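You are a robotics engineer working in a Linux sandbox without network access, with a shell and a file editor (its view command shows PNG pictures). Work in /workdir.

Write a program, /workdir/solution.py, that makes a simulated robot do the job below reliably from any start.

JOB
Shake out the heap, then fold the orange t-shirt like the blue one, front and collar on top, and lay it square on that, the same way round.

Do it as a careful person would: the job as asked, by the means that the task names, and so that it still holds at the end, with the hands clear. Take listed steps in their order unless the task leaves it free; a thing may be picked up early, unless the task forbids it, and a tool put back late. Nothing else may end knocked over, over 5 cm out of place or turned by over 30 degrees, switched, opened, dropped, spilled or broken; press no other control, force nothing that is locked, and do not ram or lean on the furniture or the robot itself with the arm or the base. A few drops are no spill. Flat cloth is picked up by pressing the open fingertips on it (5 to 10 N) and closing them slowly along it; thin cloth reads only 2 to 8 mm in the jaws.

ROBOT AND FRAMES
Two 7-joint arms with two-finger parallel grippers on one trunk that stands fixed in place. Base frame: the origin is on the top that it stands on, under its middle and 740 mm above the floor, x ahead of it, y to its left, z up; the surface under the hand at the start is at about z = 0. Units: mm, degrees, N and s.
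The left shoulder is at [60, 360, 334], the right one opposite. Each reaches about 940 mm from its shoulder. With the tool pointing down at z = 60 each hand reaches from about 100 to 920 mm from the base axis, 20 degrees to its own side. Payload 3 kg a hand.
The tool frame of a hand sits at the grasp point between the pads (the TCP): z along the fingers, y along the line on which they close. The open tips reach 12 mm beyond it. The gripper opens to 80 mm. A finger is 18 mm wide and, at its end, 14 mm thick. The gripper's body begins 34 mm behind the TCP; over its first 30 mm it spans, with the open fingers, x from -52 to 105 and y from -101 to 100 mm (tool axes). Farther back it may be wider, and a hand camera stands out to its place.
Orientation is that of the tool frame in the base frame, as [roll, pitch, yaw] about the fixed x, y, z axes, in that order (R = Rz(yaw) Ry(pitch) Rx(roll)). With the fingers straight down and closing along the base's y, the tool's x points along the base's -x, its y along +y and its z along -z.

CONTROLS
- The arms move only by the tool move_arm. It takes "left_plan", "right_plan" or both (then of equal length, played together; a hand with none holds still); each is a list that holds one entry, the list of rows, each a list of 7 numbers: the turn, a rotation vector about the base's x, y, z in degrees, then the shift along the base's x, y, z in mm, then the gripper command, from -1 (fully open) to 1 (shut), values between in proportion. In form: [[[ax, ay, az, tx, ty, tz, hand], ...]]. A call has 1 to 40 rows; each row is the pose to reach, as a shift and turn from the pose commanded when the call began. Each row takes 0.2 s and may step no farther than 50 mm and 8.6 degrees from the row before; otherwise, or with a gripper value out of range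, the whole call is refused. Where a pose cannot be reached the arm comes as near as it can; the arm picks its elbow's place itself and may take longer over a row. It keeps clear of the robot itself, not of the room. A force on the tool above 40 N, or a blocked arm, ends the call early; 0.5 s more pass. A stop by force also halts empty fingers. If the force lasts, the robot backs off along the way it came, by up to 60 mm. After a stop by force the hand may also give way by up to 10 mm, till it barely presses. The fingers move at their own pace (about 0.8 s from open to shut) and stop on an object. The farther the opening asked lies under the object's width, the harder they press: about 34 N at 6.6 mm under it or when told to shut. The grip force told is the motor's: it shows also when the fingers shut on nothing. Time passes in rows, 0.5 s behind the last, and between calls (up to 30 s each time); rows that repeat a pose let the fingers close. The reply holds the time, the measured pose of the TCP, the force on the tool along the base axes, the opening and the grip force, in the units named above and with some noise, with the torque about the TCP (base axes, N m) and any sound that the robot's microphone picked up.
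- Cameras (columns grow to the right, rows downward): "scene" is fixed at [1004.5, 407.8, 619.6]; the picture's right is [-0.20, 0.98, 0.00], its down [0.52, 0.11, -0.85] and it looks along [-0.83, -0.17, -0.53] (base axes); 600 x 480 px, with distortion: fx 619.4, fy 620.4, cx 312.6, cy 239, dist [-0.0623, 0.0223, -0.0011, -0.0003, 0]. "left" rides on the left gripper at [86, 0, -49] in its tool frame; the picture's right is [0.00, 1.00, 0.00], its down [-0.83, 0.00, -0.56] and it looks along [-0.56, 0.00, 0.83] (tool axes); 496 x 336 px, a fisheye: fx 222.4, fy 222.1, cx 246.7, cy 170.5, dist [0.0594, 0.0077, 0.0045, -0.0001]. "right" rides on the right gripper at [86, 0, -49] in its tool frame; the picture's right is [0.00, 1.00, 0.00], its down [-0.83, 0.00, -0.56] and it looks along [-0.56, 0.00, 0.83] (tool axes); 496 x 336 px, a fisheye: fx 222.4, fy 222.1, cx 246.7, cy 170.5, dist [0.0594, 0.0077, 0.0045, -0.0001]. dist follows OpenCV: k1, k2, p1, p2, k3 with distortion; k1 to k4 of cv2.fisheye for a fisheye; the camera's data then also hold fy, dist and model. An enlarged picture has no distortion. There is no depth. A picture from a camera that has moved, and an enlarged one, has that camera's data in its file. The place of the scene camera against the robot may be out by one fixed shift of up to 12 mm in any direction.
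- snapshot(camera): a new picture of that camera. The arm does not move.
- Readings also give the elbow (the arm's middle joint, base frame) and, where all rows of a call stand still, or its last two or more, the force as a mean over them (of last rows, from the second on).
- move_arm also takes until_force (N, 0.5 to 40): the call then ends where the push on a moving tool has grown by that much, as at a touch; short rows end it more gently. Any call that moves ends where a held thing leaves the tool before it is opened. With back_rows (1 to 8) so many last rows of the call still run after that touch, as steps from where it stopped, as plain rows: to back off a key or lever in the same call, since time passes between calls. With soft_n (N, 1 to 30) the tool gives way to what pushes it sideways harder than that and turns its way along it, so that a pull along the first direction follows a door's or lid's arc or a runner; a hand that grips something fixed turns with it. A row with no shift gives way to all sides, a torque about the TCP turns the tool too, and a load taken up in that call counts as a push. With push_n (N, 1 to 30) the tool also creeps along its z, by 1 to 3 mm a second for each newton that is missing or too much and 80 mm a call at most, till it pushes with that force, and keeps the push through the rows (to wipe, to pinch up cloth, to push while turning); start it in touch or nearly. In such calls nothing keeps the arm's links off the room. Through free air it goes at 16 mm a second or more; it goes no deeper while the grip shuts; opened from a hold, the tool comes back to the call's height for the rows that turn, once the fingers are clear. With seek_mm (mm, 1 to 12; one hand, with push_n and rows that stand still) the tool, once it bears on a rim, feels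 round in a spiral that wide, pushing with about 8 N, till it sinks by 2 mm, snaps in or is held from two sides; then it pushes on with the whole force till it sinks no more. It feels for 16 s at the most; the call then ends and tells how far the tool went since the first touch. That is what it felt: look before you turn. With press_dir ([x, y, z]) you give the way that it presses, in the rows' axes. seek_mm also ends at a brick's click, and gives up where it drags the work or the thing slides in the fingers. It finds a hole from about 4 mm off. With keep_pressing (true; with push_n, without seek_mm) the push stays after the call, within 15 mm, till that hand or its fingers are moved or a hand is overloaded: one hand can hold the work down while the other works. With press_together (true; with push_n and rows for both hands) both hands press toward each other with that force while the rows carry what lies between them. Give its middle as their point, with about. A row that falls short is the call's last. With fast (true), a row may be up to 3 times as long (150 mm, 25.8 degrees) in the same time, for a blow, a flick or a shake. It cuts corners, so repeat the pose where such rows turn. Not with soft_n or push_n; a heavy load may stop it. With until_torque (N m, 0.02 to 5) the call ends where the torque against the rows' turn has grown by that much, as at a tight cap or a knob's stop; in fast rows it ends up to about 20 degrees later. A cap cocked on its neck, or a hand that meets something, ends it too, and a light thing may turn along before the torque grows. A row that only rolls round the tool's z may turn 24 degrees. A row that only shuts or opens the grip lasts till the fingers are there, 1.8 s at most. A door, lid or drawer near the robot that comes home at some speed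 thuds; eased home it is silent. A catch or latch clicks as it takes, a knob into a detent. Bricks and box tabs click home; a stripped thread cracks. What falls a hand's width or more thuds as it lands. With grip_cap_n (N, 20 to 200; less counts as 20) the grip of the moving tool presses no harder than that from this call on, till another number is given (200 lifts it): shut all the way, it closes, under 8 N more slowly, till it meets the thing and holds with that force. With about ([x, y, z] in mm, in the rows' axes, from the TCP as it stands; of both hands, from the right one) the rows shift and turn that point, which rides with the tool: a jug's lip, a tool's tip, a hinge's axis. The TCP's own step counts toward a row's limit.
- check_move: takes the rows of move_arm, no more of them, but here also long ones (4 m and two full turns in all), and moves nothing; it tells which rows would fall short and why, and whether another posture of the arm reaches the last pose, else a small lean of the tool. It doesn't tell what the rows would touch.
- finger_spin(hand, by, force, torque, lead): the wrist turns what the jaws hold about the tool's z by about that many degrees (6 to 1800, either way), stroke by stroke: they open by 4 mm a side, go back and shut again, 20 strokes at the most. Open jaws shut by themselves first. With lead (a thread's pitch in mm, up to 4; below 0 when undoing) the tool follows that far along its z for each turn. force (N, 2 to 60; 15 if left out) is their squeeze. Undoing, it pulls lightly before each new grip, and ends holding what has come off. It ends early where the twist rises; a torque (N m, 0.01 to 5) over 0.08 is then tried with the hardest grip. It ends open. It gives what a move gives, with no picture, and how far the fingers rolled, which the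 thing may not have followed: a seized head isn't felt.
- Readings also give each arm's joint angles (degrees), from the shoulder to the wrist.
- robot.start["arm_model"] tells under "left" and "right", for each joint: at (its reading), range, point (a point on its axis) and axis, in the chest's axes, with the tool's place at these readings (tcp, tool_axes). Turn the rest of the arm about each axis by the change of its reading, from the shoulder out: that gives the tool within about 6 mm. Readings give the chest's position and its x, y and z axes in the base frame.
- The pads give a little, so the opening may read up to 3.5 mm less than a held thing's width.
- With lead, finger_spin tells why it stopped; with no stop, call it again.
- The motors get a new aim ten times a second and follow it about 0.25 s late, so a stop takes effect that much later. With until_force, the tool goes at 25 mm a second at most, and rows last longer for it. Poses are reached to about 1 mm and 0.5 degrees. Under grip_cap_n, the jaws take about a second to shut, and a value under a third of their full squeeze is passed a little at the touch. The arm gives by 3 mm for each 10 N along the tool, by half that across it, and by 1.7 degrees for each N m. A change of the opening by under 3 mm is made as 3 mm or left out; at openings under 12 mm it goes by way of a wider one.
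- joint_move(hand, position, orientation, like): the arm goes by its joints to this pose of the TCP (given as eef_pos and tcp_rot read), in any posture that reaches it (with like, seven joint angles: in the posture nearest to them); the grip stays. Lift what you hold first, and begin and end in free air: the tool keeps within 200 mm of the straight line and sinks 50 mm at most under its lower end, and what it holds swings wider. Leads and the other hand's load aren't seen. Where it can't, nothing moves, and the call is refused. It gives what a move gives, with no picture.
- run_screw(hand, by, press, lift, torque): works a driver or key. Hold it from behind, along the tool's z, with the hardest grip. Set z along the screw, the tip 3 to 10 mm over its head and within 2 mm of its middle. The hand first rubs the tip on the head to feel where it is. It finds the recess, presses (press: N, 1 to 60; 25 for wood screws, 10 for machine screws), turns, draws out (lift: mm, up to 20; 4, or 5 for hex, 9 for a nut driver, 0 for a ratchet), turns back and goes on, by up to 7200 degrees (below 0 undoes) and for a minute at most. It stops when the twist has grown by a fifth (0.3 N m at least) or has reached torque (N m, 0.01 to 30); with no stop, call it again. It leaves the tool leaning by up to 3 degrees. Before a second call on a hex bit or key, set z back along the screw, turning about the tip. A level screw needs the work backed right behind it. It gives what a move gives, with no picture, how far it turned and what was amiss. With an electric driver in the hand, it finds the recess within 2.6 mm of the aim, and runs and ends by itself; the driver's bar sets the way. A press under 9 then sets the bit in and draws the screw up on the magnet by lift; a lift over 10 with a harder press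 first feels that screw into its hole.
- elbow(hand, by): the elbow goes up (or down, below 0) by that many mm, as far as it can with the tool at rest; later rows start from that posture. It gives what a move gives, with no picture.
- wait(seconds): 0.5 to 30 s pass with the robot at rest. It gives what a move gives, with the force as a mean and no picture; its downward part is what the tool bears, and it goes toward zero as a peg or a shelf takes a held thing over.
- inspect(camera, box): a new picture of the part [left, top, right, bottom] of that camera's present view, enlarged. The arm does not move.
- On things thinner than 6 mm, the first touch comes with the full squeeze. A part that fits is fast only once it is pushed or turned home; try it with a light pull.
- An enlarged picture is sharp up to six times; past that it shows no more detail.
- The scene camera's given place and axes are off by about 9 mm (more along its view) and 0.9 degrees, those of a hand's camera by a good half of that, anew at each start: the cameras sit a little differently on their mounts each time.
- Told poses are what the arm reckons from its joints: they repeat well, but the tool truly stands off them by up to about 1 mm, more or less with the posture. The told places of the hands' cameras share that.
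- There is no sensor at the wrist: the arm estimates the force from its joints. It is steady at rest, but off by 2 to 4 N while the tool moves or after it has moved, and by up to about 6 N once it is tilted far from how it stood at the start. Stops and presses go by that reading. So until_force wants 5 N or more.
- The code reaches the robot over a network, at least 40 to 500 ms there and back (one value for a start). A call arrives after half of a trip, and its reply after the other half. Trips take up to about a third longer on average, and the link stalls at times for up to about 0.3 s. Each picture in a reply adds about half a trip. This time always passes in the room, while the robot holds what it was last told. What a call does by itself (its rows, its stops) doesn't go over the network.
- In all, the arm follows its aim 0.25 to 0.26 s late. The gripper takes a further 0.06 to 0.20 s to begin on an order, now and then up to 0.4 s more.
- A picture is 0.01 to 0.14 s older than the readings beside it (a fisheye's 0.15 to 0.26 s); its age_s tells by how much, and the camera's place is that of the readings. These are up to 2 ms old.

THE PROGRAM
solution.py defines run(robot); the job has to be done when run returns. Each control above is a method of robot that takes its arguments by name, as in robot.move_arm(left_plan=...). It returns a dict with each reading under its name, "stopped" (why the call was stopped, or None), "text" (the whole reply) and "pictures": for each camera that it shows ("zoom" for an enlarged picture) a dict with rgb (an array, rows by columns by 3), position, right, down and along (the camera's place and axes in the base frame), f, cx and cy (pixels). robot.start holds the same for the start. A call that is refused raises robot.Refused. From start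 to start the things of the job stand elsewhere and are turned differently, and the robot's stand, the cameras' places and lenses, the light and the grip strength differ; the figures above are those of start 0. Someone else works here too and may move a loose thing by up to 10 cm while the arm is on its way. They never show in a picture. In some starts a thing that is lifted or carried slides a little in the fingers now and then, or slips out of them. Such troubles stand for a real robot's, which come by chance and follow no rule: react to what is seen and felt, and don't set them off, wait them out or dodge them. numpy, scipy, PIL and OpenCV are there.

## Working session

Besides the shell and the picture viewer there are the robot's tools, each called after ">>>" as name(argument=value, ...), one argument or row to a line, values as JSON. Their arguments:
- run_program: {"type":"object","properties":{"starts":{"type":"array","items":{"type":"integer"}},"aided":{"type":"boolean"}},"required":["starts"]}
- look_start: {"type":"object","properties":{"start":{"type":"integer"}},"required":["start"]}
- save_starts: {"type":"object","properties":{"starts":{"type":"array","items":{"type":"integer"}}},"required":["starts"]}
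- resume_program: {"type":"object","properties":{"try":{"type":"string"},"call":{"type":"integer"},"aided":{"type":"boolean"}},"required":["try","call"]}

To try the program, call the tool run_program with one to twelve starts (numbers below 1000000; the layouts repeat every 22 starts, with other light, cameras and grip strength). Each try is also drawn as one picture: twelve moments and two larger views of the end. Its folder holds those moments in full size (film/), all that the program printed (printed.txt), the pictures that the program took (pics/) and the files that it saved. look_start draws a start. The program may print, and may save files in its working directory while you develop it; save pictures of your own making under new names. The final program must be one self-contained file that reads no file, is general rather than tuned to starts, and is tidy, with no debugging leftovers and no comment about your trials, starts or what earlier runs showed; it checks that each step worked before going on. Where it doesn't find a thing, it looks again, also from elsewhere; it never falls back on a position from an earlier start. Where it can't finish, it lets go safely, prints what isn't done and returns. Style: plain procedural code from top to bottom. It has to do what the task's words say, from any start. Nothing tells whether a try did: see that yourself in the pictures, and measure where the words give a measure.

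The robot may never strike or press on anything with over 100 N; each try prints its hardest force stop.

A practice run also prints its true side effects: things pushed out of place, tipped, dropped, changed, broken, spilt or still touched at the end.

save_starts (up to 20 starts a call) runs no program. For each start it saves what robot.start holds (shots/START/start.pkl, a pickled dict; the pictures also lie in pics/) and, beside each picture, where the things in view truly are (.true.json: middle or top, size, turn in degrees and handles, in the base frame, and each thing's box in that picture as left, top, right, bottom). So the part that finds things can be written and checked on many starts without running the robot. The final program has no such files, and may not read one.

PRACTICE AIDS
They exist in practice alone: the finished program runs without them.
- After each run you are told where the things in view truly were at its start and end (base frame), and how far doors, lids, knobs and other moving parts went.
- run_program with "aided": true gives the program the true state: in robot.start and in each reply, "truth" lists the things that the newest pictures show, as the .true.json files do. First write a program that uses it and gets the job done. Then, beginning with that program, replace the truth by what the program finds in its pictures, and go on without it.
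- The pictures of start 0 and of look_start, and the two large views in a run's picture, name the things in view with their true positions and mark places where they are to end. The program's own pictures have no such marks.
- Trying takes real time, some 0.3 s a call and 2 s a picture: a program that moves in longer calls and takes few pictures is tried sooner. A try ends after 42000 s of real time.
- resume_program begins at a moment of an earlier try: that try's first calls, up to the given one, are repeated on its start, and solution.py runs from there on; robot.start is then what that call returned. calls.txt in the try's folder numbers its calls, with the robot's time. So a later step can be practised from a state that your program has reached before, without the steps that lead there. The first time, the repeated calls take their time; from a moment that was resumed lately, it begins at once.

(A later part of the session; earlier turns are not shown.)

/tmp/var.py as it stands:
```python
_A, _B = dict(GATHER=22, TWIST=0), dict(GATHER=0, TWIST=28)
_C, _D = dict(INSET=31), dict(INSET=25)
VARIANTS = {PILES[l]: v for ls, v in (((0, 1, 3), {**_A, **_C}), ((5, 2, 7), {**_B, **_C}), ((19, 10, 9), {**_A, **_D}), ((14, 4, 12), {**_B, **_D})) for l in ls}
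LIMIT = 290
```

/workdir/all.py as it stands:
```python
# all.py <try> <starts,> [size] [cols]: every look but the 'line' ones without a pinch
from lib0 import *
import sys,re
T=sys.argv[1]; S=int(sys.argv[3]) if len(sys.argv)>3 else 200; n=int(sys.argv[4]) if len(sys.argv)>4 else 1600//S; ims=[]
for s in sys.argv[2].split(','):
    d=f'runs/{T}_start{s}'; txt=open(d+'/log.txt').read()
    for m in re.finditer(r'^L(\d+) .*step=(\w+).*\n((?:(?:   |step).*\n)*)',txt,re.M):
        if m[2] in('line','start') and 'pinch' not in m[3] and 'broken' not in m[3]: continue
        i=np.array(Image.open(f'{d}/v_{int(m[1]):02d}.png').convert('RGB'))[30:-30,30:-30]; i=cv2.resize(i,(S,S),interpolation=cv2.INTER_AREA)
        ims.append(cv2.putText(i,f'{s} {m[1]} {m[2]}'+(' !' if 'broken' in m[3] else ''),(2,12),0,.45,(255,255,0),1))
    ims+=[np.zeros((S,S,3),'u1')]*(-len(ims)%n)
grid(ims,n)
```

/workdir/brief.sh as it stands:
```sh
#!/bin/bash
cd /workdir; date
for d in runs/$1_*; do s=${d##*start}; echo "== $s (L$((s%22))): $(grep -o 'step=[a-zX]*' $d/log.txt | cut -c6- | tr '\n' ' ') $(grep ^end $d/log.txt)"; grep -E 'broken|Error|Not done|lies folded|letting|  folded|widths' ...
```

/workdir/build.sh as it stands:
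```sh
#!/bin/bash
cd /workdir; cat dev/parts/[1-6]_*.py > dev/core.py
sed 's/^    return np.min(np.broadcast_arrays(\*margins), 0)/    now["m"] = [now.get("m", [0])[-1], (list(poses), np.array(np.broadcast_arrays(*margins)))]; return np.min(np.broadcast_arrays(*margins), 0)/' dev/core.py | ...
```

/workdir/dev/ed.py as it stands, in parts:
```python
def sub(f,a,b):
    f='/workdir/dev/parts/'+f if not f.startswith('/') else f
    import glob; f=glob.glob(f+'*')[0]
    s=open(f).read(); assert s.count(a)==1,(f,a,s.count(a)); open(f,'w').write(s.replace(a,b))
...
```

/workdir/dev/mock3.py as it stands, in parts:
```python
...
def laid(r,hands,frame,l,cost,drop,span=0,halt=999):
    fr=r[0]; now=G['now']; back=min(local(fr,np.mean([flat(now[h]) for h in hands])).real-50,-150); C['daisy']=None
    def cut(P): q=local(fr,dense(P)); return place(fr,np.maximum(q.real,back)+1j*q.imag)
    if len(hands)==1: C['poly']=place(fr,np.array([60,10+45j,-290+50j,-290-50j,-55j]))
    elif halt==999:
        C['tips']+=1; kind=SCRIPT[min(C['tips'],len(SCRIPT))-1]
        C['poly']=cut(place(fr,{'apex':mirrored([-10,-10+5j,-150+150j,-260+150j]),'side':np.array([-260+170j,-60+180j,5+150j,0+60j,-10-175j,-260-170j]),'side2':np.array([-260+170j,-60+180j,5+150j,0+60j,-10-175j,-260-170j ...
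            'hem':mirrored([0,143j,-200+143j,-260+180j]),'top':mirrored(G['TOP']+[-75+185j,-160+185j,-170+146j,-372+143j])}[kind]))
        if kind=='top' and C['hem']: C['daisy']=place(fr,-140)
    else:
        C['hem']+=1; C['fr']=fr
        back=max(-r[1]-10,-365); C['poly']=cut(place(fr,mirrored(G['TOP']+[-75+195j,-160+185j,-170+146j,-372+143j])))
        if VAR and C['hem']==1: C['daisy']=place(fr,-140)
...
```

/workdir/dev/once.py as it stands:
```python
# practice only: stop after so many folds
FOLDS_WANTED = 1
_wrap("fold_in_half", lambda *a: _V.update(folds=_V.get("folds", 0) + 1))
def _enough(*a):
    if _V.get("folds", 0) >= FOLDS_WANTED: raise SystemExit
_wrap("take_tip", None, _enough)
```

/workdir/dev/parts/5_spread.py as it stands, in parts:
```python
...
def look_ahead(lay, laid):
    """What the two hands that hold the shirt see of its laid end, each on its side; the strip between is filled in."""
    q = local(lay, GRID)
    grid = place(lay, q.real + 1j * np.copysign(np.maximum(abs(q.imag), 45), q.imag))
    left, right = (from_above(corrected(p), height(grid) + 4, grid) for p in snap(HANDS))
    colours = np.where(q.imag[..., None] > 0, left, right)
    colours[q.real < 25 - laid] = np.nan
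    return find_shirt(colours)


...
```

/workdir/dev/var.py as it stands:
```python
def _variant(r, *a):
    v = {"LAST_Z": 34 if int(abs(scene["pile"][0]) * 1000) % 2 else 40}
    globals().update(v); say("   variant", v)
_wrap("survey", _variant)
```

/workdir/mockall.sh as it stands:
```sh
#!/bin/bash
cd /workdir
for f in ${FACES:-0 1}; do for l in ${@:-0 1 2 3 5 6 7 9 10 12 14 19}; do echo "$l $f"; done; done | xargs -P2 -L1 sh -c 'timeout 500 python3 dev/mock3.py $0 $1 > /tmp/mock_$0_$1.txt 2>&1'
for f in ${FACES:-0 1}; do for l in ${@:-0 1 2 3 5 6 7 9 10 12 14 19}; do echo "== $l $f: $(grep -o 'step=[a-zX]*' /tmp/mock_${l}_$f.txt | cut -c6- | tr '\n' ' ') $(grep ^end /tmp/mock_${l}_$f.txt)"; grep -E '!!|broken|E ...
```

```bash
cd /workdir && cat > /tmp/e4.py <<'EOF'
exec(open('/workdir/dev/ed.py').read())
sub('5_','''1j * np.copysign(np.maximum(abs(q.imag), 45), q.imag))''','''1j * np.where(q.imag > 0, 1, -1) * np.maximum(abs(q.imag), 45))''')
M='/workdir/dev/mock3.py'
sub(M,"'side':np.array([-260+170j,-60+180j,5+150j,0+60j,-10-175j,-260-170j]),'side2':np.array([-260+170j,-60+180j,5+150j,0+60j,-10-175j,-260-170j]).conj()","'side':np.array([-260+170j,-60+180j,5+150j,-20+60j,-90-155j,-260-170j]),'side2':np.array([-260+170j,-60+180j,5+150j,-20+60j,-90-155j,-260-170j]).conj()")
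EOF
python3 /tmp/e4.py && ./build.sh dev/once.py dev/var.py && FACES=1 ./mockall.sh 3 12 9 0 17 4 2>&1 | cut -c1-220
```

```text
1266 dev/core.py
== 3 1: start line held held tips hem line held held tips hem sleeve corner folded  end t=335 c=184 real=13
!! call 41 gap 2 pole 92  row 4/9 ['left', 'right'] L9[284.  44. 549.] R10[312. -64. 561.] q3 [28, 2]
!! call 159 gap 4 pole 119  row 11/20 ['left', 'right'] L10[312.  52. 663.] R9[321. -60. 644.] q3 [2, -8]
== 12 1: start line held held tips hem line held held tips hem sleeve corner folded  end t=328 c=181 real=14
!! call 40 gap 2 pole 92  row 4/9 ['left', 'right'] L9[284.  44. 549.] R10[312. -64. 561.] q3 [28, 11]
== 9 1: start line held held tips hem line held held tips hem sleeve corner folded  end t=332 c=183 real=14
== 0 1: start line held held tips hem line held held tips hem sleeve corner folded  end t=328 c=181 real=13
== 17 1:  
KeyError: 17
== 4 1:  end t=5 c=3 real=0
KeyError: 'camera_error'
```

>>> run_program(
  starts=[1122,1123,1124,1125,1126,1129,1132,1133,1134,1136,1139,1141],
  aided=true,
)

```text
start 1122: the program ran to its end; ended at 485 s after 242 calls; force stops 0; side effects: toddler tee is still touched; picture: runs/040_start1122/film.png
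truly, at the start (base frame, mm): orange t-shirt middle [400.0, 246.0, 33.0], its own corners (two of the hem, then the upper outer ends) [[334.0, 166.0, 3.0], [413.0, 207.0, 1.0], [496.0, 218.0, 4.0], [322.0, 308.0, 1.0]], the middle of its top edge [459.0, 328.0, 11.0], 23% lying open; folded blue t-shirt middle [537.0, -4.0, 30.0], turned 136.0 degrees; folded yellow t-shirt middle [536.0, -12.0, 10.0], turned 133.0 degrees
truly, at the end (base frame, mm): orange t-shirt middle [290.0, 9.0, 35.0], its own corners (two of the hem, then the upper outer ends) [[355.0, 55.0, 12.0], [275.0, 135.0, 141.0], [389.0, 80.0, 4.0], [172.0, -145.0, 1.0]], the middle of its top edge [292.0, 2.0, 48.0], 24% lying open; folded blue t-shirt middle [537.0, -4.0, 30.0], turned 136.0 degrees; folded yellow t-shirt middle [536.0, -12.0, 10.0], turned 133.0 degrees

start 1123: the program ran to its end; ended at 393 s after 194 calls; force stops 0; side effects: none; picture: runs/040_start1123/film.png
truly, at the start (base frame, mm): orange t-shirt middle [390.0, -398.0, 33.0], its own corners (two of the hem, then the upper outer ends) [[303.0, -340.0, 3.0], [352.0, -414.0, 1.0], [372.0, -496.0, 4.0], [444.0, -313.0, 1.0]], the middle of its top edge [478.0, -447.0, 11.0], 23% lying open; folded blue t-shirt middle [181.0, -566.0, 30.0], turned 58.0 degrees; folded yellow t-shirt middle [171.0, -570.0, 10.0], turned 56.0 degrees
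truly, at the end (base frame, mm): orange t-shirt middle [300.0, -11.0, 14.0], its own corners (two of the hem, then the upper outer ends) [[192.0, -33.0, 11.0], [239.0, 98.0, 18.0], [298.0, -2.0, 5.0], [245.0, -22.0, 9.0]], the middle of its top edge [263.0, 10.0, 38.0], 30% lying open

start 1124: the program ran to its end; ended at 329 s after 130 calls; force stops 0; side effects: none; picture: runs/040_start1124/film.png
truly, at the start (base frame, mm): orange t-shirt middle [556.0, -365.0, 33.0], its own corners (two of the hem, then the upper outer ends) [[458.0, -330.0, 3.0], [523.0, -391.0, 1.0], [562.0, -465.0, 4.0], [587.0, -270.0, 1.0]], the middle of its top edge [653.0, -393.0, 11.0], 23% lying open; folded blue t-shirt middle [311.0, -499.0, 30.0], turned 44.0 degrees; folded yellow t-shirt middle [303.0, -498.0, 10.0], turned 41.0 degrees
truly, at the end (base frame, mm): orange t-shirt middle [482.0, -18.0, 14.0], its own corners (two of the hem, then the upper outer ends) [[403.0, -57.0, 15.0], [400.0, 68.0, 12.0], [476.0, 1.0, 12.0], [475.0, -61.0, 9.0]], the middle of its top edge [379.0, -20.0, 9.0], 32% lying open

start 1125: the program ran to its end; ended at 472 s after 219 calls; force stops 0; side effects: toddler tee is still touched; picture: runs/040_start1125/film.png
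truly, at the start (base frame, mm): orange t-shirt middle [188.0, 156.0, 33.0], its own corners (two of the hem, then the upper outer ends) [[152.0, 58.0, 3.0], [213.0, 123.0, 1.0], [288.0, 161.0, 4.0], [93.0, 189.0, 1.0]], the middle of its top edge [216.0, 253.0, 11.0], 23% lying open; folded blue t-shirt middle [394.0, 12.0, 30.0], turned 151.0 degrees; folded yellow t-shirt middle [398.0, 2.0, 10.0], turned 148.0 degrees
truly, at the end (base frame, mm): orange t-shirt middle [131.0, -43.0, 56.0], its own corners (two of the hem, then the upper outer ends) [[136.0, -147.0, 158.0], [106.0, -144.0, 2.0], [135.0, -115.0, 136.0], [187.0, 95.0, 1.0]], the middle of its top edge [139.0, 39.0, 2.0], 23% lying open; folded blue t-shirt middle [394.0, 12.0, 30.0], turned 151.0 degrees; folded yellow t-shirt middle [398.0, 2.0, 10.0], turned 148.0 degrees

start 1126: the program ran to its end; ended at 433 s after 211 calls; force stops 0; side effects: none; picture: runs/040_start1126/film.png
truly, at the start (base frame, mm): orange t-shirt middle [446.0, 289.0, 33.0], its own corners (two of the hem, then the upper outer ends) [[402.0, 195.0, 3.0], [469.0, 254.0, 1.0], [546.0, 286.0, 4.0], [354.0, 329.0, 1.0]], the middle of its top edge [483.0, 383.0, 11.0], 23% lying open; folded blue t-shirt middle [629.0, 104.0, 30.0], turned 130.0 degrees; folded yellow t-shirt middle [628.0, 97.0, 10.0], turned 128.0 degrees
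truly, at the end (base frame, mm): orange t-shirt middle [632.0, 101.0, 56.0], its own corners (two of the hem, then the upper outer ends) [[591.0, 58.0, 52.0], [564.0, 70.0, 61.0], [554.0, 116.0, 49.0], [615.0, 56.0, 59.0]], the middle of its top edge [547.0, 45.0, 66.0], 28% lying open; folded blue t-shirt middle [629.0, 104.0, 30.0], turned 130.0 degrees

start 1129: the program ran to its end; ended at 451 s after 236 calls; force stops 0; side effects: none; picture: runs/040_start1129/film.png
truly, at the start (base frame, mm): orange t-shirt middle [332.0, 256.0, 33.0], its own corners (two of the hem, then the upper outer ends) [[314.0, 154.0, 3.0], [362.0, 228.0, 1.0], [429.0, 280.0, 4.0], [232.0, 271.0, 1.0]], the middle of its top edge [341.0, 357.0, 11.0], 23% lying open; folded blue t-shirt middle [431.0, -2.0, 30.0], turned 134.0 degrees; folded yellow t-shirt middle [431.0, -10.0, 10.0], turned 131.0 degrees
truly, at the end (base frame, mm): orange t-shirt middle [434.0, 11.0, 52.0], its own corners (two of the hem, then the upper outer ends) [[409.0, -57.0, 45.0], [318.0, 22.0, 4.0], [414.0, 9.0, 46.0], [420.0, -40.0, 52.0]], the middle of its top edge [350.0, -55.0, 42.0], 32% lying open; folded blue t-shirt middle [431.0, -2.0, 30.0], turned 134.0 degrees

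start 1132: the program ran to its end; ended at 227 s after 111 calls; force stops 0; side effects: none; picture: runs/040_start1132/film.png
truly, at the start (base frame, mm): orange t-shirt middle [363.0, 434.0, 33.0], its own corners (two of the hem, then the upper outer ends) [[416.0, 344.0, 3.0], [404.0, 433.0, 1.0], [422.0, 515.0, 4.0], [277.0, 381.0, 1.0]], the middle of its top edge [305.0, 517.0, 11.0], 23% lying open; folded blue t-shirt middle [584.0, 299.0, 30.0], turned 175.0 degrees; folded yellow t-shirt middle [589.0, 294.0, 10.0], turned 172.0 degrees; sewing board middle [592.0, 130.0, -157.0], turned -90.0 degrees
truly, at the end (base frame, mm): orange t-shirt middle [370.0, 37.0, 15.0], its own corners (two of the hem, then the upper outer ends) [[272.0, -71.0, 14.0], [294.0, 77.0, 6.0], [332.0, 61.0, 8.0], [350.0, 22.0, 11.0]], the middle of its top edge [270.0, 41.0, 9.0], 30% lying open

start 1133: the program ran to its end; ended at 589 s after 249 calls; force stops 0; side effects: none; picture: runs/040_start1133/film.png
truly, at the start (base frame, mm): orange t-shirt middle [414.0, 277.0, 33.0], its own corners (two of the hem, then the upper outer ends) [[357.0, 190.0, 3.0], [431.0, 239.0, 1.0], [513.0, 259.0, 4.0], [330.0, 331.0, 1.0]], the middle of its top edge [464.0, 365.0, 11.0], 23% lying open; folded blue t-shirt middle [605.0, 92.0, 30.0], turned 141.0 degrees; folded yellow t-shirt middle [607.0, 83.0, 10.0], turned 139.0 degrees
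truly, at the end (base frame, mm): orange t-shirt middle [607.0, 102.0, 55.0], its own corners (two of the hem, then the upper outer ends) [[554.0, 41.0, 62.0], [521.0, 66.0, 49.0], [586.0, 94.0, 46.0], [673.0, 26.0, 39.0]], the middle of its top edge [538.0, 38.0, 54.0], 28% lying open; folded blue t-shirt middle [605.0, 92.0, 30.0], turned 141.0 degrees; folded yellow t-shirt middle [607.0, 83.0, 10.0], turned 139.0 degrees; sewing board middle [440.0, -114.0, -157.0], turned -135.0 degrees

start 1134: the program ran to its end; ended at 336 s after 161 calls; force stops 0; side effects: none; picture: runs/040_start1134/film.png
truly, at the start (base frame, mm): orange t-shirt middle [284.0, 293.0, 33.0], its own corners (two of the hem, then the upper outer ends) [[216.0, 214.0, 3.0], [296.0, 253.0, 1.0], [380.0, 263.0, 4.0], [207.0, 356.0, 1.0]], the middle of its top edge [345.0, 374.0, 11.0], 23% lying open; folded blue t-shirt middle [415.0, 55.0, 30.0], turned 143.0 degrees; folded yellow t-shirt middle [418.0, 45.0, 10.0], turned 140.0 degrees
truly, at the end (base frame, mm): orange t-shirt middle [425.0, 65.0, 51.0], its own corners (two of the hem, then the upper outer ends) [[412.0, -10.0, 47.0], [304.0, 76.0, 8.0], [372.0, 65.0, 51.0], [463.0, 20.0, 58.0]], the middle of its top edge [377.0, -38.0, 44.0], 35% lying open; folded blue t-shirt middle [426.0, 53.0, 30.0], turned 146.0 degrees

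start 1136: the program ran to its end; ended at 316 s after 156 calls; force stops 0; side effects: none; picture: runs/040_start1136/film.png
truly, at the start (base frame, mm): orange t-shirt middle [321.0, 176.0, 33.0], its own corners (two of the hem, then the upper outer ends) [[246.0, 104.0, 3.0], [329.0, 135.0, 1.0], [413.0, 136.0, 4.0], [250.0, 247.0, 1.0]], the middle of its top edge [389.0, 250.0, 11.0], 23% lying open; folded blue t-shirt middle [488.0, -26.0, 30.0], turned 135.0 degrees; folded yellow t-shirt middle [488.0, -34.0, 10.0], turned 133.0 degrees
truly, at the end (base frame, mm): orange t-shirt middle [501.0, -8.0, 52.0], its own corners (two of the hem, then the upper outer ends) [[487.0, -115.0, 47.0], [415.0, -42.0, 42.0], [475.0, 44.0, 57.0], [525.0, -63.0, 51.0]], the middle of its top edge [452.0, -62.0, 58.0], 34% lying open; folded blue t-shirt middle [492.0, -26.0, 30.0], turned 139.0 degrees

start 1139: the program ran to its end; ended at 262 s after 129 calls; force stops 0; side effects: none; picture: runs/040_start1139/film.png
truly, at the start (base frame, mm): orange t-shirt middle [537.0, -342.0, 33.0], its own corners (two of the hem, then the upper outer ends) [[450.0, -286.0, 3.0], [499.0, -360.0, 1.0], [520.0, -441.0, 4.0], [590.0, -257.0, 1.0]], the middle of its top edge [625.0, -392.0, 11.0], 23% lying open; folded blue t-shirt middle [362.0, -539.0, 30.0], turned 47.0 degrees; folded yellow t-shirt middle [354.0, -538.0, 10.0], turned 44.0 degrees
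truly, at the end (base frame, mm): orange t-shirt middle [486.0, -20.0, 14.0], its own corners (two of the hem, then the upper outer ends) [[397.0, -99.0, 16.0], [420.0, 21.0, 9.0], [458.0, -5.0, 8.0], [504.0, -104.0, 20.0]], the middle of its top edge [377.0, -12.0, 2.0], 31% lying open

start 1141: the program ran to its end; ended at 435 s after 174 calls; force stops 0; side effects: toddler tee is still touched; picture: runs/040_start1141/film.png
truly, at the start (base frame, mm): orange t-shirt middle [345.0, 123.0, 33.0], its own corners (two of the hem, then the upper outer ends) [[270.0, 50.0, 3.0], [353.0, 82.0, 1.0], [437.0, 84.0, 4.0], [273.0, 193.0, 1.0]], the middle of its top edge [412.0, 198.0, 11.0], 23% lying open; folded blue t-shirt middle [527.0, -7.0, 30.0], turned 139.0 degrees; folded yellow t-shirt middle [527.0, -16.0, 10.0], turned 136.0 degrees
truly, at the end (base frame, mm): orange t-shirt middle [288.0, 3.0, 32.0], its own corners (two of the hem, then the upper outer ends) [[419.0, -125.0, 2.0], [328.0, 108.0, 7.0], [269.0, 187.0, 24.0], [260.0, -144.0, 147.0]], the middle of its top edge [323.0, 33.0, 27.0], 38% lying open; folded blue t-shirt middle [527.0, -7.0, 30.0], turned 139.0 degrees; folded yellow t-shirt middle [527.0, -16.0, 10.0], turned 136.0 degrees
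```

```bash
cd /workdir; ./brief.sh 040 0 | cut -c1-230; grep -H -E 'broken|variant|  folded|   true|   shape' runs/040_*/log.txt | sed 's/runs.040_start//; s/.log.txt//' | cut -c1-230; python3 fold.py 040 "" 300
```

```text
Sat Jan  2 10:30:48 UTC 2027
== 1122 (L0): start line held held held held line held held held held line held held held held line held held held held  end t=485 c=242 real=4692
== 1123 (L1): start line held held held held line held held tips hem sleeve cornerX cornerX folded  end t=391 c=194 real=3065
== 1124 (L2): start line held held tips hem sleeve corner folded  end t=325 c=130 real=2322
== 1125 (L3): start line held held held held line held held held held line held held held held line held held  end t=471 c=219 real=4399
== 1126 (L4): start line held tips line held held tips hem line held held tips hem sleeve corner folded  end t=431 c=211 real=3280
== 1129 (L7): start line held held tips line held held held held line held held tips hem sleeve corner sleeve folded  end t=449 c=236 real=3681
== 1132 (L10): start line held tips hem sleeve corner folded  end t=225 c=111 real=1610
== 1133 (L11): start line held held held held line held held held held line line line held tips hem sleeve corner  end t=588 c=249 real=4501
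== 1134 (L12): start line line held tips hem sleeve corner corner corner corner folded  end t=335 c=161 real=2400
== 1136 (L14): start line held held held held tips hem sleeve corner folded  end t=314 c=156 real=2555
== 1139 (L17): start line held held tips hem sleeve corner folded  end t=260 c=129 real=1882
== 1141 (L19): start line held tips line held held tips hem line line held held held held  end t=434 c=174 real=3878
1122:   variant {'LAST_Z': 34}
1123:   variant {'LAST_Z': 34}
1123:step broken off: a hand fell short
1123:step broken off: a hand fell short
1123:   folded None size 211 231
1123:   true [[[280, -451, 11], [311, -587, 18], [208, -534, 5], [242, -489, 9], [244, -525, 38], [201, -528, 14]]] [] (186,-564)@148
1123:   shape [([[104, -472, 18], [145, -649, 11], [311, -592, 10], [260, -414, 12]], 51.0, 0.3)]
1124:   variant {'LAST_Z': 40}
1124:   folded None size 252 250
1124:   true [[[250, -368, 15], [342, -453, 12], [241, -461, 12], [197, -417, 9], [293, -377, 9], [223, -452, 14]]] [] (314,-493)@134
1124:   shape [([[102, -449, 16], [241, -583, 15], [361, -461, 7], [228, -333, 3]], 46.0, 0.32)]
1125:   variant {'LAST_Z': 34}
1126:   variant {'LAST_Z': 34}
1126:   folded ('(3,7)@-5', 15) size 202 186
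1126:   true [[[58, 11, 52], [71, -15, 61], [49, -57, 49], [41, 28, 59], [100, -7, 66], [-1, 5, 56]]] [([629.0, 104.0, 30.0], 130.0)] (628,104)@-140
1126:   shape [([[-89, -78, 51], [74, -94, 54], [74, 91, 58], [-86, 94, 52]], 90.0, 0.28)]
1129:   variant {'LAST_Z': 40}
1129:   folded None size 203 208
1129:   true [[[56, 26, 45], [67, -94, 4], [7, -18, 46], [36, 21, 52], [97, -16, 42], [-9, -6, 52]]] [([431.0, -2.0, 30.0], 134.0)] (432,0)@-137
1129:   shape [([[-100, 86, 51], [-87, -107, 43], [77, -98, 57], [67, 99, 58]], 76.0, 0.32)]
1132:   variant {'LAST_Z': 40}
1132:   folded None size 221 204
1132:   true [[[393, -274, 14], [243, -265, 6], [256, -226, 8], [293, -204, 11], [281, -286, 9], [277, -186, 15]]] [] (579,297)@-95
1132:   shape [([[186, -101, 17], [197, -276, 18], [399, -271, 7], [358, -107, 32]], 40.0, 0.3)]
1133:   variant {'LAST_Z': 34}
1134:   variant {'LAST_Z': 40}
1134:   folded None size 210 215
1134:   true [[[61, 24, 47], [48, -114, 8], [20, -51, 51], [8, 50, 58], [104, 10, 44], [-9, -7, 51]]] [([426.0, 53.0, 30.0], 146.0)] (426,54)@-123
1134:   shape [([[-90, 93, 56], [-89, -112, 18], [82, -93, 60], [81, 90, 53]], 81.0, 0.35)]
1136:   variant {'LAST_Z': 34}
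1136:   folded None size 186 234
1136:   true [[[70, 57, 47], [64, -45, 42], [-41, -57, 57], [6, 51, 51], [54, -4, 58], [-19, -3, 52]]] [([492.0, -26.0, 30.0], 139.0)] (491,-24)@-132
1136:   shape [([[-97, 107, 54], [-93, -109, 28], [57, -99, 51], [75, 94, 37]], 86.0, 0.34)]
1139:   variant {'LAST_Z': 34}
1139:   folded None size 241 259
1139:   true [[[278, -339, 16], [345, -441, 9], [299, -449, 8], [198, -409, 20], [353, -388, 2], [269, -457, 14]]] [] (363,-536)@136
1139:   shape [([[147, -443, 19], [278, -585, 9], [390, -449, 18], [253, -320, 9]], 40.0, 0.31)]
1141:   variant {'LAST_Z': 40}
```

View /tmp/m.png

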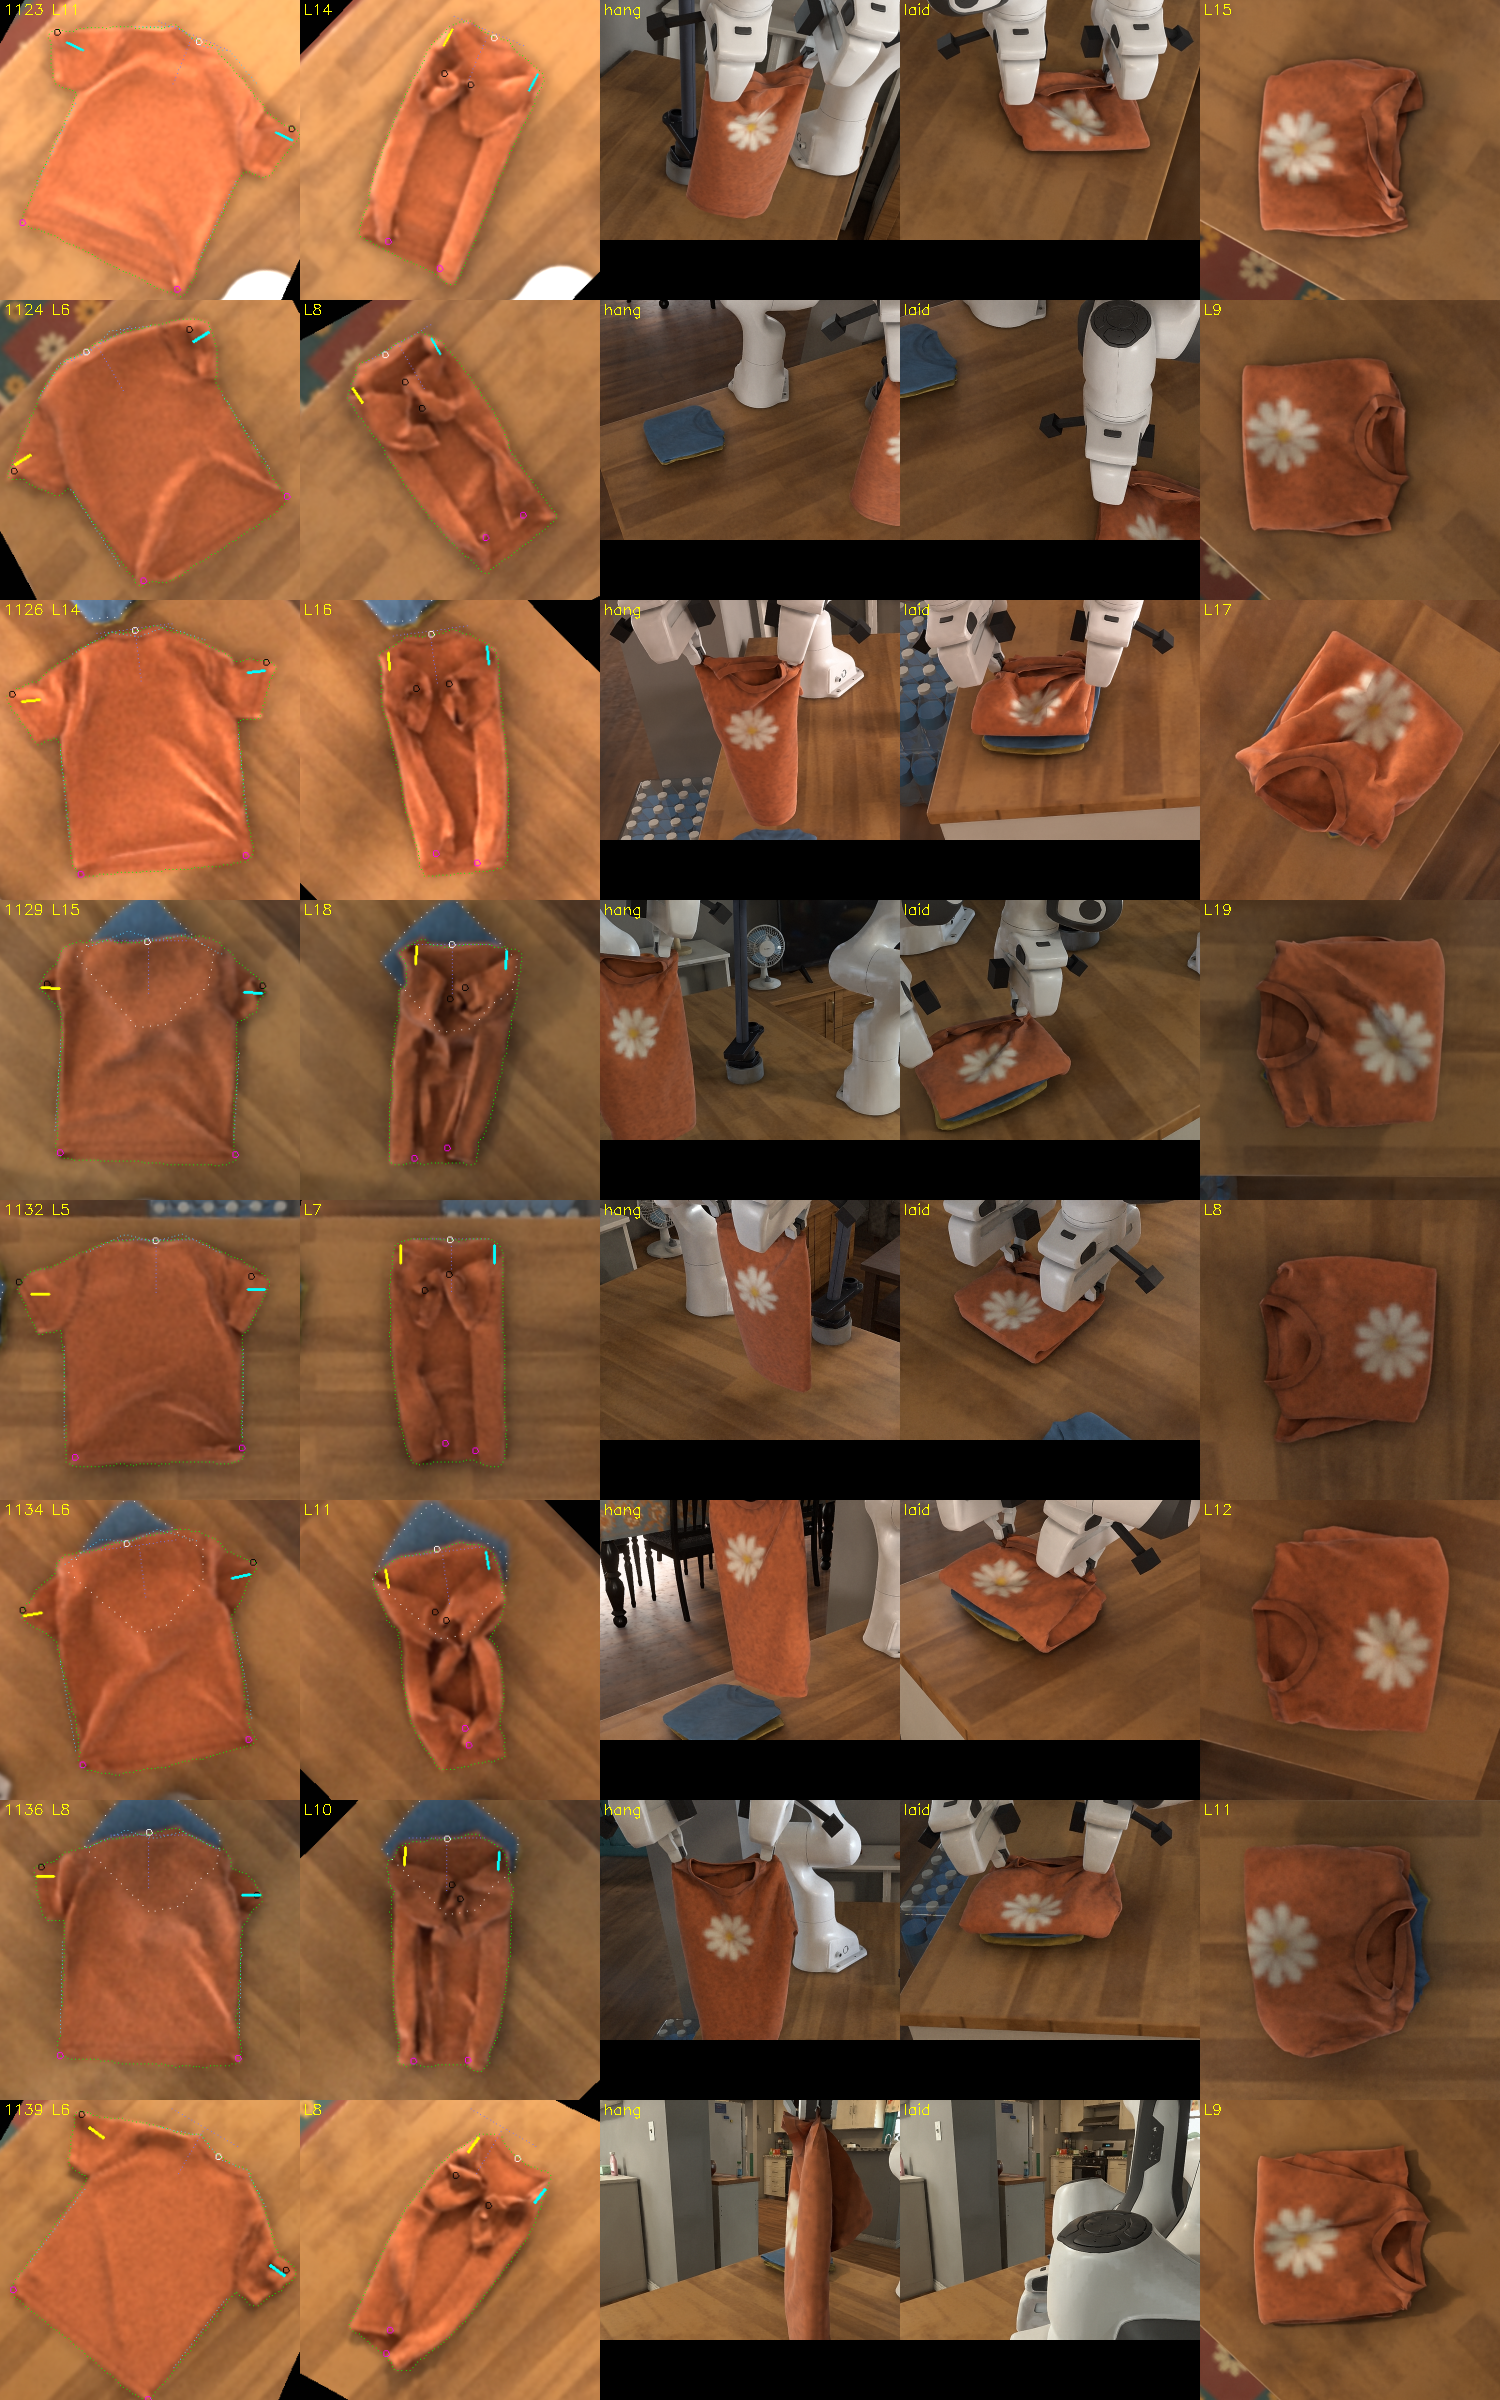

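```bash
cd /workdir && for s in 1123 1124 1126 1129 1132 1133 1134 1136 1139; do echo $s; grep -E 'widths|top |laid hem' runs/040_start$s/log.txt | tail -7 | cut -c1-250; done; python3 all.py 040 1122,1125 200 9
```

```text
1123
   laid hem (510,-243)@-23 400 span 256 off pile 368 t=253 c=123 l[355, -41, 142, -112, 0, 0] op 3.8 r[257, -277, 142, 68, 28, 4] op 3.2
   top (2,-18)@-3 True [[167, 225, 215], [137, 203, 195]]
   widths [[167, 225, 215, 198, 148, 145, 147, 147, 147, 144, 143], [137, 203, 195, 189, 146, 146, 147, 146, 144, 145, 148]] [[[-382, -133, 13], [-390, 137, 13], [-90, 216, 14], [-71, -189, 8], [-9, 5, 5], [-187, 2, 5]]]
   widths [[90, 93, 95, 96, 95, 95, 97, 102, 108, 113, 116], [95, 98, 96, 96, 96, 97, 100, 103, 103, 106, 106]] [[[-380, -72, 4], [-380, 92, 11], [-95, 54, 15], [-94, 7, 21], [-10, 5, 5], [-186, 2, 8]]]
   widths [[91, 93, 96, 96, 95, 95, 92, 91, 86, 77, 74], [95, 98, 96, 96, 96, 97, 100, 103, 103, 106, 106]] [[[-381, -73, 4], [-376, 21, 15], [-95, 54, 15], [-94, 7, 21], [-10, 5, 5], [-187, -1, 9]]]
   widths [[91, 93, 96, 96, 95, 95, 92, 91, 86, 77, 74], [95, 98, 96, 96, 96, 97, 100, 103, 103, 106, 106]] [[[-381, -73, 4], [-376, 21, 15], [-95, 54, 15], [-94, 7, 21], [-10, 5, 5], [-187, -1, 9]]]
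1124
   laid hem (636,50)@30 400 span 256 off pile 522 t=179 c=68 l[382, 51, 142, -60, 0, 0] op 2.0 r[510, -171, 142, 120, 0, 0] op 3.8
   top (9,17)@3 True [[151, 191, 211], [175, 184, 174]]
   widths [[151, 191, 211, 187, 144, 143, 141, 139, 138, 137, 135], [175, 184, 174, 155, 144, 143, 142, 140, 142, 141, 139]] [[[-377, -143, 9], [-368, 124, 7], [-108, 203, 1], [-68, -155, 30], [-10, 4, 8], [-184, 0, 5]]]
   widths [[96, 96, 94, 96, 98, 101, 103, 107, 111, 113, 118], [79, 83, 85, 86, 85, 84, 85, 100, 112, 129, 124]] [[[-345, -136, 9], [-366, 102, 20], [-116, 5, 9], [-66, 6, 15], [-11, 6, 10], [-184, 3, 10]]]
   widths [[100, 99, 94, 96, 94, 95, 94, 92, 87, 81, 72], [79, 83, 85, 86, 88, 85, 79, 77, 77, 78, 83]] [[[-350, -38, 17], [-348, 32, 31], [-119, 6, 9], [-68, 7, 15], [-14, 10, 10], [-186, 3, 11]]]
1126
   laid hem (507,52)@7 400 span 256 off pile 30 t=199 c=95 l[272, 150, 142, -82, 6, -2] op 2.5 r[305, -103, 142, 98, 0, 0] op 2.9
   top (5,6)@3 True [[171, 179, 166], [155, 190, 210]]
   laid hem (507,52)@7 400 span 256 off pile 30 t=312 c=150 l[272, 150, 142, -82, 6, -2] op 3.4 r[305, -103, 142, 98, 0, 0] op 3.2
   top (-1,-5)@-2 True [[159, 220, 206], [143, 211, 198]]
   widths [[159, 220, 206, 188, 144, 144, 142, 143, 143, 141, 142], [143, 211, 198, 184, 146, 143, 143, 142, 142, 146, 148]] [[[-379, -136, 16], [-382, 130, 15], [-85, 210, 10], [-75, -200, 8], [-3, 4, 6], [-184, 0, 5]]]
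   widths [[89, 92, 95, 93, 96, 97, 100, 100, 108, 126, 132], [98, 95, 95, 91, 98, 95, 97, 99, 101, 103, 105]] [[[-377, -60, 4], [-358, 133, 12], [-86, 36, 24], [-82, -16, 20], [-3, 3, 3], [-182, 1, 8]]]
   widths [[91, 94, 92, 88, 83, 79, 77, 75, 70, 63, 59], [98, 98, 100, 96, 98, 95, 95, 94, 91, 86, 83]] [[[-376, -33, 7], [-355, 31, 22], [-88, 35, 24], [-87, -17, 21], [-5, 3, 4], [-185, -4, 9]]]
1129
   laid hem (465,0)@0 355 span 256 off pile -55 t=306 c=163 l[245, 128, 183, -90, 4, -1] op 2.9 r[245, -128, 183, 90, 4, 1] op 2.9
   top (13,-14)@-4 True [[159, 180, 161], [162, 177, 161]]
   widths [[159, 180, 161, 144, 142, 143, 143, 141, 142, 140, 141], [162, 177, 161, 138, 140, 141, 143, 140, 142, 144, 143]] [[[-347, -148, 19], [-361, 132, 12], [-94, 170, 1], [-75, -174, 11], [-16, 14, 48], [-168, 1, 19]]]
   widths [[112, 107, 86, 94, 97, 97, 101, 104, 104, 105, 103], [97, 94, 88, 83, 87, 89, 93, 98, 102, 104, 43]] [[[-337, -45, 9], [-360, 72, 15], [-93, 14, 48], [-80, -11, 64], [-18, 16, 47], [-167, 2, 29]]]
   widths [[112, 107, 91, 94, 94, 97, 96, 94, 97, 95, 93], [100, 96, 91, 88, 82, 79, 73, 70, 62, 49, 46]] [[[-339, 1, 24], [-359, 52, 15], [-95, 14, 49], [-82, -12, 64], [-16, 15, 46], [-169, 6, 30]]]
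   widths [[84, 92, 93, 99, 97, 100, 96, 96, 97, 95, 93], [97, 96, 88, 88, 85, 79, 73, 68, 59, 49, 46]] [[[-339, 1, 24], [-359, 52, 15], [-100, 10, 55], [-82, -12, 64], [-14, 14, 45], [-169, 5, 30]]]
1132
   laid hem (690,-45)@0 400 span 256 off pile 247 t=117 c=56 l[470, 83, 142, -90, 0, 0] op 1.8 r[470, -173, 142, 90, 0, 0] op 1.8
   top (10,3)@-0 True [[194, 219, 206], [170, 182, 168]]
   widths [[194, 219, 206, 191, 146, 143, 143, 143, 143, 140, 140], [170, 182, 168, 153, 143, 143, 143, 143, 141, 143, 144]] [[[-342, -143, 18], [-358, 125, 7], [-79, 216, 10], [-68, -157, 13], [-11, -3, 5], [-178, 0, 6]]]
   widths [[94, 94, 93, 93, 93, 93, 100, 115, 125, 135, 85], [87, 87, 88, 90, 90, 90, 91, 91, 93, 96, 91]] [[[-347, -44, 8], [-332, 121, 8], [-91, 39, 25], [-67, -1, 23], [-11, -2, 4], [-176, 3, 9]]]
   widths [[94, 96, 93, 93, 93, 91, 88, 83, 80, 73, 62], [87, 87, 88, 88, 90, 90, 91, 91, 91, 93, 91]] [[[-348, -44, 8], [-336, 4, 10], [-92, 38, 25], [-67, -1, 23], [-11, -2, 4], [-176, -2, 10]]]
1133
   laid hem (480,-15)@0 370 span 256 off pile 66 t=452 c=192 l[260, 113, 142, -90, 0, 0] op 3.0 r[260, -143, 142, 90, 6, 2] op 3.0
   top (7,-17)@-4 True [[163, 218, 209], [179, 184, 173]]
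   widths [[163, 218, 209, 194, 144, 145, 145, 143, 143, 141, 139], [179, 184, 173, 155, 148, 145, 144, 141, 144, 146, 153]] [[[-368, -143, 20], [-387, 131, 16], [-89, 208, 13], [-66, -160, 23], [-6, 1, 6], [-184, -2, 5]]]
   widths [[100, 103, 101, 99, 97, 99, 97, 100, 101, 101, 104], [81, 86, 86, 85, 90, 90, 89, 94, 96, 101, 100]] [[[-374, -63, 7], [-387, 76, 6], [-98, 39, 18], [-71, 22, 27], [-6, 9, 4], [-183, 5, 9]]]
   widths [[103, 103, 103, 101, 97, 97, 95, 90, 85, 73, 69], [81, 86, 88, 88, 90, 92, 92, 94, 93, 93, 90]] [[[-376, -58, 9], [-380, 25, 7], [-105, 39, 19], [-78, 25, 26], [-8, 13, 4], [-186, 3, 9]]]
1134
   top (20,14)@2 True [[156, 187, 177], [162, 192, 169]]
   widths [[156, 187, 177, 144, 142, 139, 140, 137, 136, 138, 130], [162, 192, 169, 146, 138, 141, 141, 140, 140, 138, 145]] [[[-357, -133, 16], [-351, 136, 15], [-91, 188, 3], [-79, -189, 3], [-14, 5, 44], [-170, 1, 19]]]
   widths [[111, 116, 111, 111, 114, 119, 124, 132, 135, 138, 120], [96, 103, 98, 90, 93, 100, 103, 107, 112, 117, 120]] [[[-356, -98, 12], [-346, 135, 15], [-104, 26, 52], [-129, -29, 60], [-15, 5, 45], [-173, 4, 29]]]
   widths [[111, 113, 111, 108, 106, 104, 99, 94, 87, 77, 62], [96, 106, 103, 95, 95, 93, 85, 79, 72, 61, 59]] [[[-355, -27, 22], [-312, 10, 25], [-106, 26, 52], [-135, -31, 60], [-15, 2, 45], [-174, 2, 30]]]
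   widths [[103, 98, 88, 73, 66, 79, 81, 84, 79, 72, 59], [109, 124, 118, 113, 110, 108, 108, 102, 100, 95, 89]] [[[-356, -71, 13], [-309, 5, 20], [-110, 4, 51], [-136, -50, 62], [-16, -3, 47], [-173, -13, 29]]]
   widths [[103, 98, 91, 78, 81, 84, 86, 86, 77, 66, 54], [98, 98, 96, 80, 72, 82, 97, 115, 128, 135, 56]] [[[-329, -120, 12], [-305, 1, 20], [-114, 15, 51], [-129, 0, 69], [-15, -5, 48], [-171, -5, 29]]]
   widths [[103, 98, 88, 79, 82, 86, 86, 84, 77, 66, 54], [98, 98, 98, 80, 70, 75, 72, 69, 59, 59, 56]] [[[-332, -1, 25], [-306, 0, 20], [-114, 15, 51], [-130, -1, 69], [-15, -5, 48], [-173, -1, 29]]]
1136
   laid hem (510,-15)@0 400 span 256 off pile -71 t=181 c=92 l[290, 113, 183, -90, 0, 0] op 2.9 r[290, -143, 183, 90, 0, 0] op 4.8
   top (8,-9)@-1 True [[182, 189, 183], [132, 168, 166]]
   widths [[182, 189, 183, 142, 141, 141, 142, 142, 144, 143, 147], [132, 168, 166, 144, 142, 143, 141, 142, 138, 143, 146]] [[[-362, -143, 16], [-364, 141, 13], [-63, 179, 4], [-99, -168, 1], [-3, 8, 47], [-172, 3, 17]]]
   widths [[104, 93, 93, 97, 99, 103, 107, 112, 116, 115, 117], [89, 98, 93, 94, 95, 98, 101, 104, 110, 116, 119]] [[[-367, -90, 13], [-358, 86, 14], [-81, -3, 58], [-102, -16, 52], [-6, 8, 48], [-173, 1, 26]]]
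   widths [[104, 96, 95, 95, 94, 91, 90, 89, 86, 80, 80], [94, 100, 98, 99, 97, 95, 91, 89, 85, 78, 66]] [[[-364, -34, 17], [-367, 52, 22], [-83, -2, 59], [-106, -17, 52], [-9, 7, 48], [-176, 1, 26]]]
1139
   laid hem (591,-155)@-30 400 span 256 off pile 348 t=137 c=68 l[465, 66, 142, -120, 0, 0] op 2.9 r[337, -156, 142, 60, 0, 0] op 3.6
   top (-18,-47)@-7 True [[170, 227, 214], [143, 209, 207]]
   widths [[170, 227, 214, 198, 150, 149, 149, 145, 147, 146, 144], [143, 209, 207, 193, 149, 147, 147, 148, 145, 146, 144]] [[[-388, -141, 11], [-379, 137, 4], [-89, 219, 11], [-90, -193, 4], [-11, 3, 2], [-189, 3, 4]]]
   widths [[90, 93, 96, 94, 96, 103, 110, 123, 135, 142, 136], [77, 86, 88, 89, 89, 93, 94, 96, 101, 102, 103]] [[[-396, -69, 11], [-354, 140, 6], [-91, 64, 37], [-98, -8, 28], [-10, 2, 2], [-187, 7, 9]]]
   widths [[87, 93, 96, 94, 96, 93, 89, 82, 75, 68, 61], [77, 86, 88, 89, 89, 90, 91, 88, 86, 79, 72]] [[[-387, -20, 12], [-355, -2, 24], [-93, 63, 37], [-100, -7, 29], [-12, 1, 2], [-190, 4, 9]]]
```

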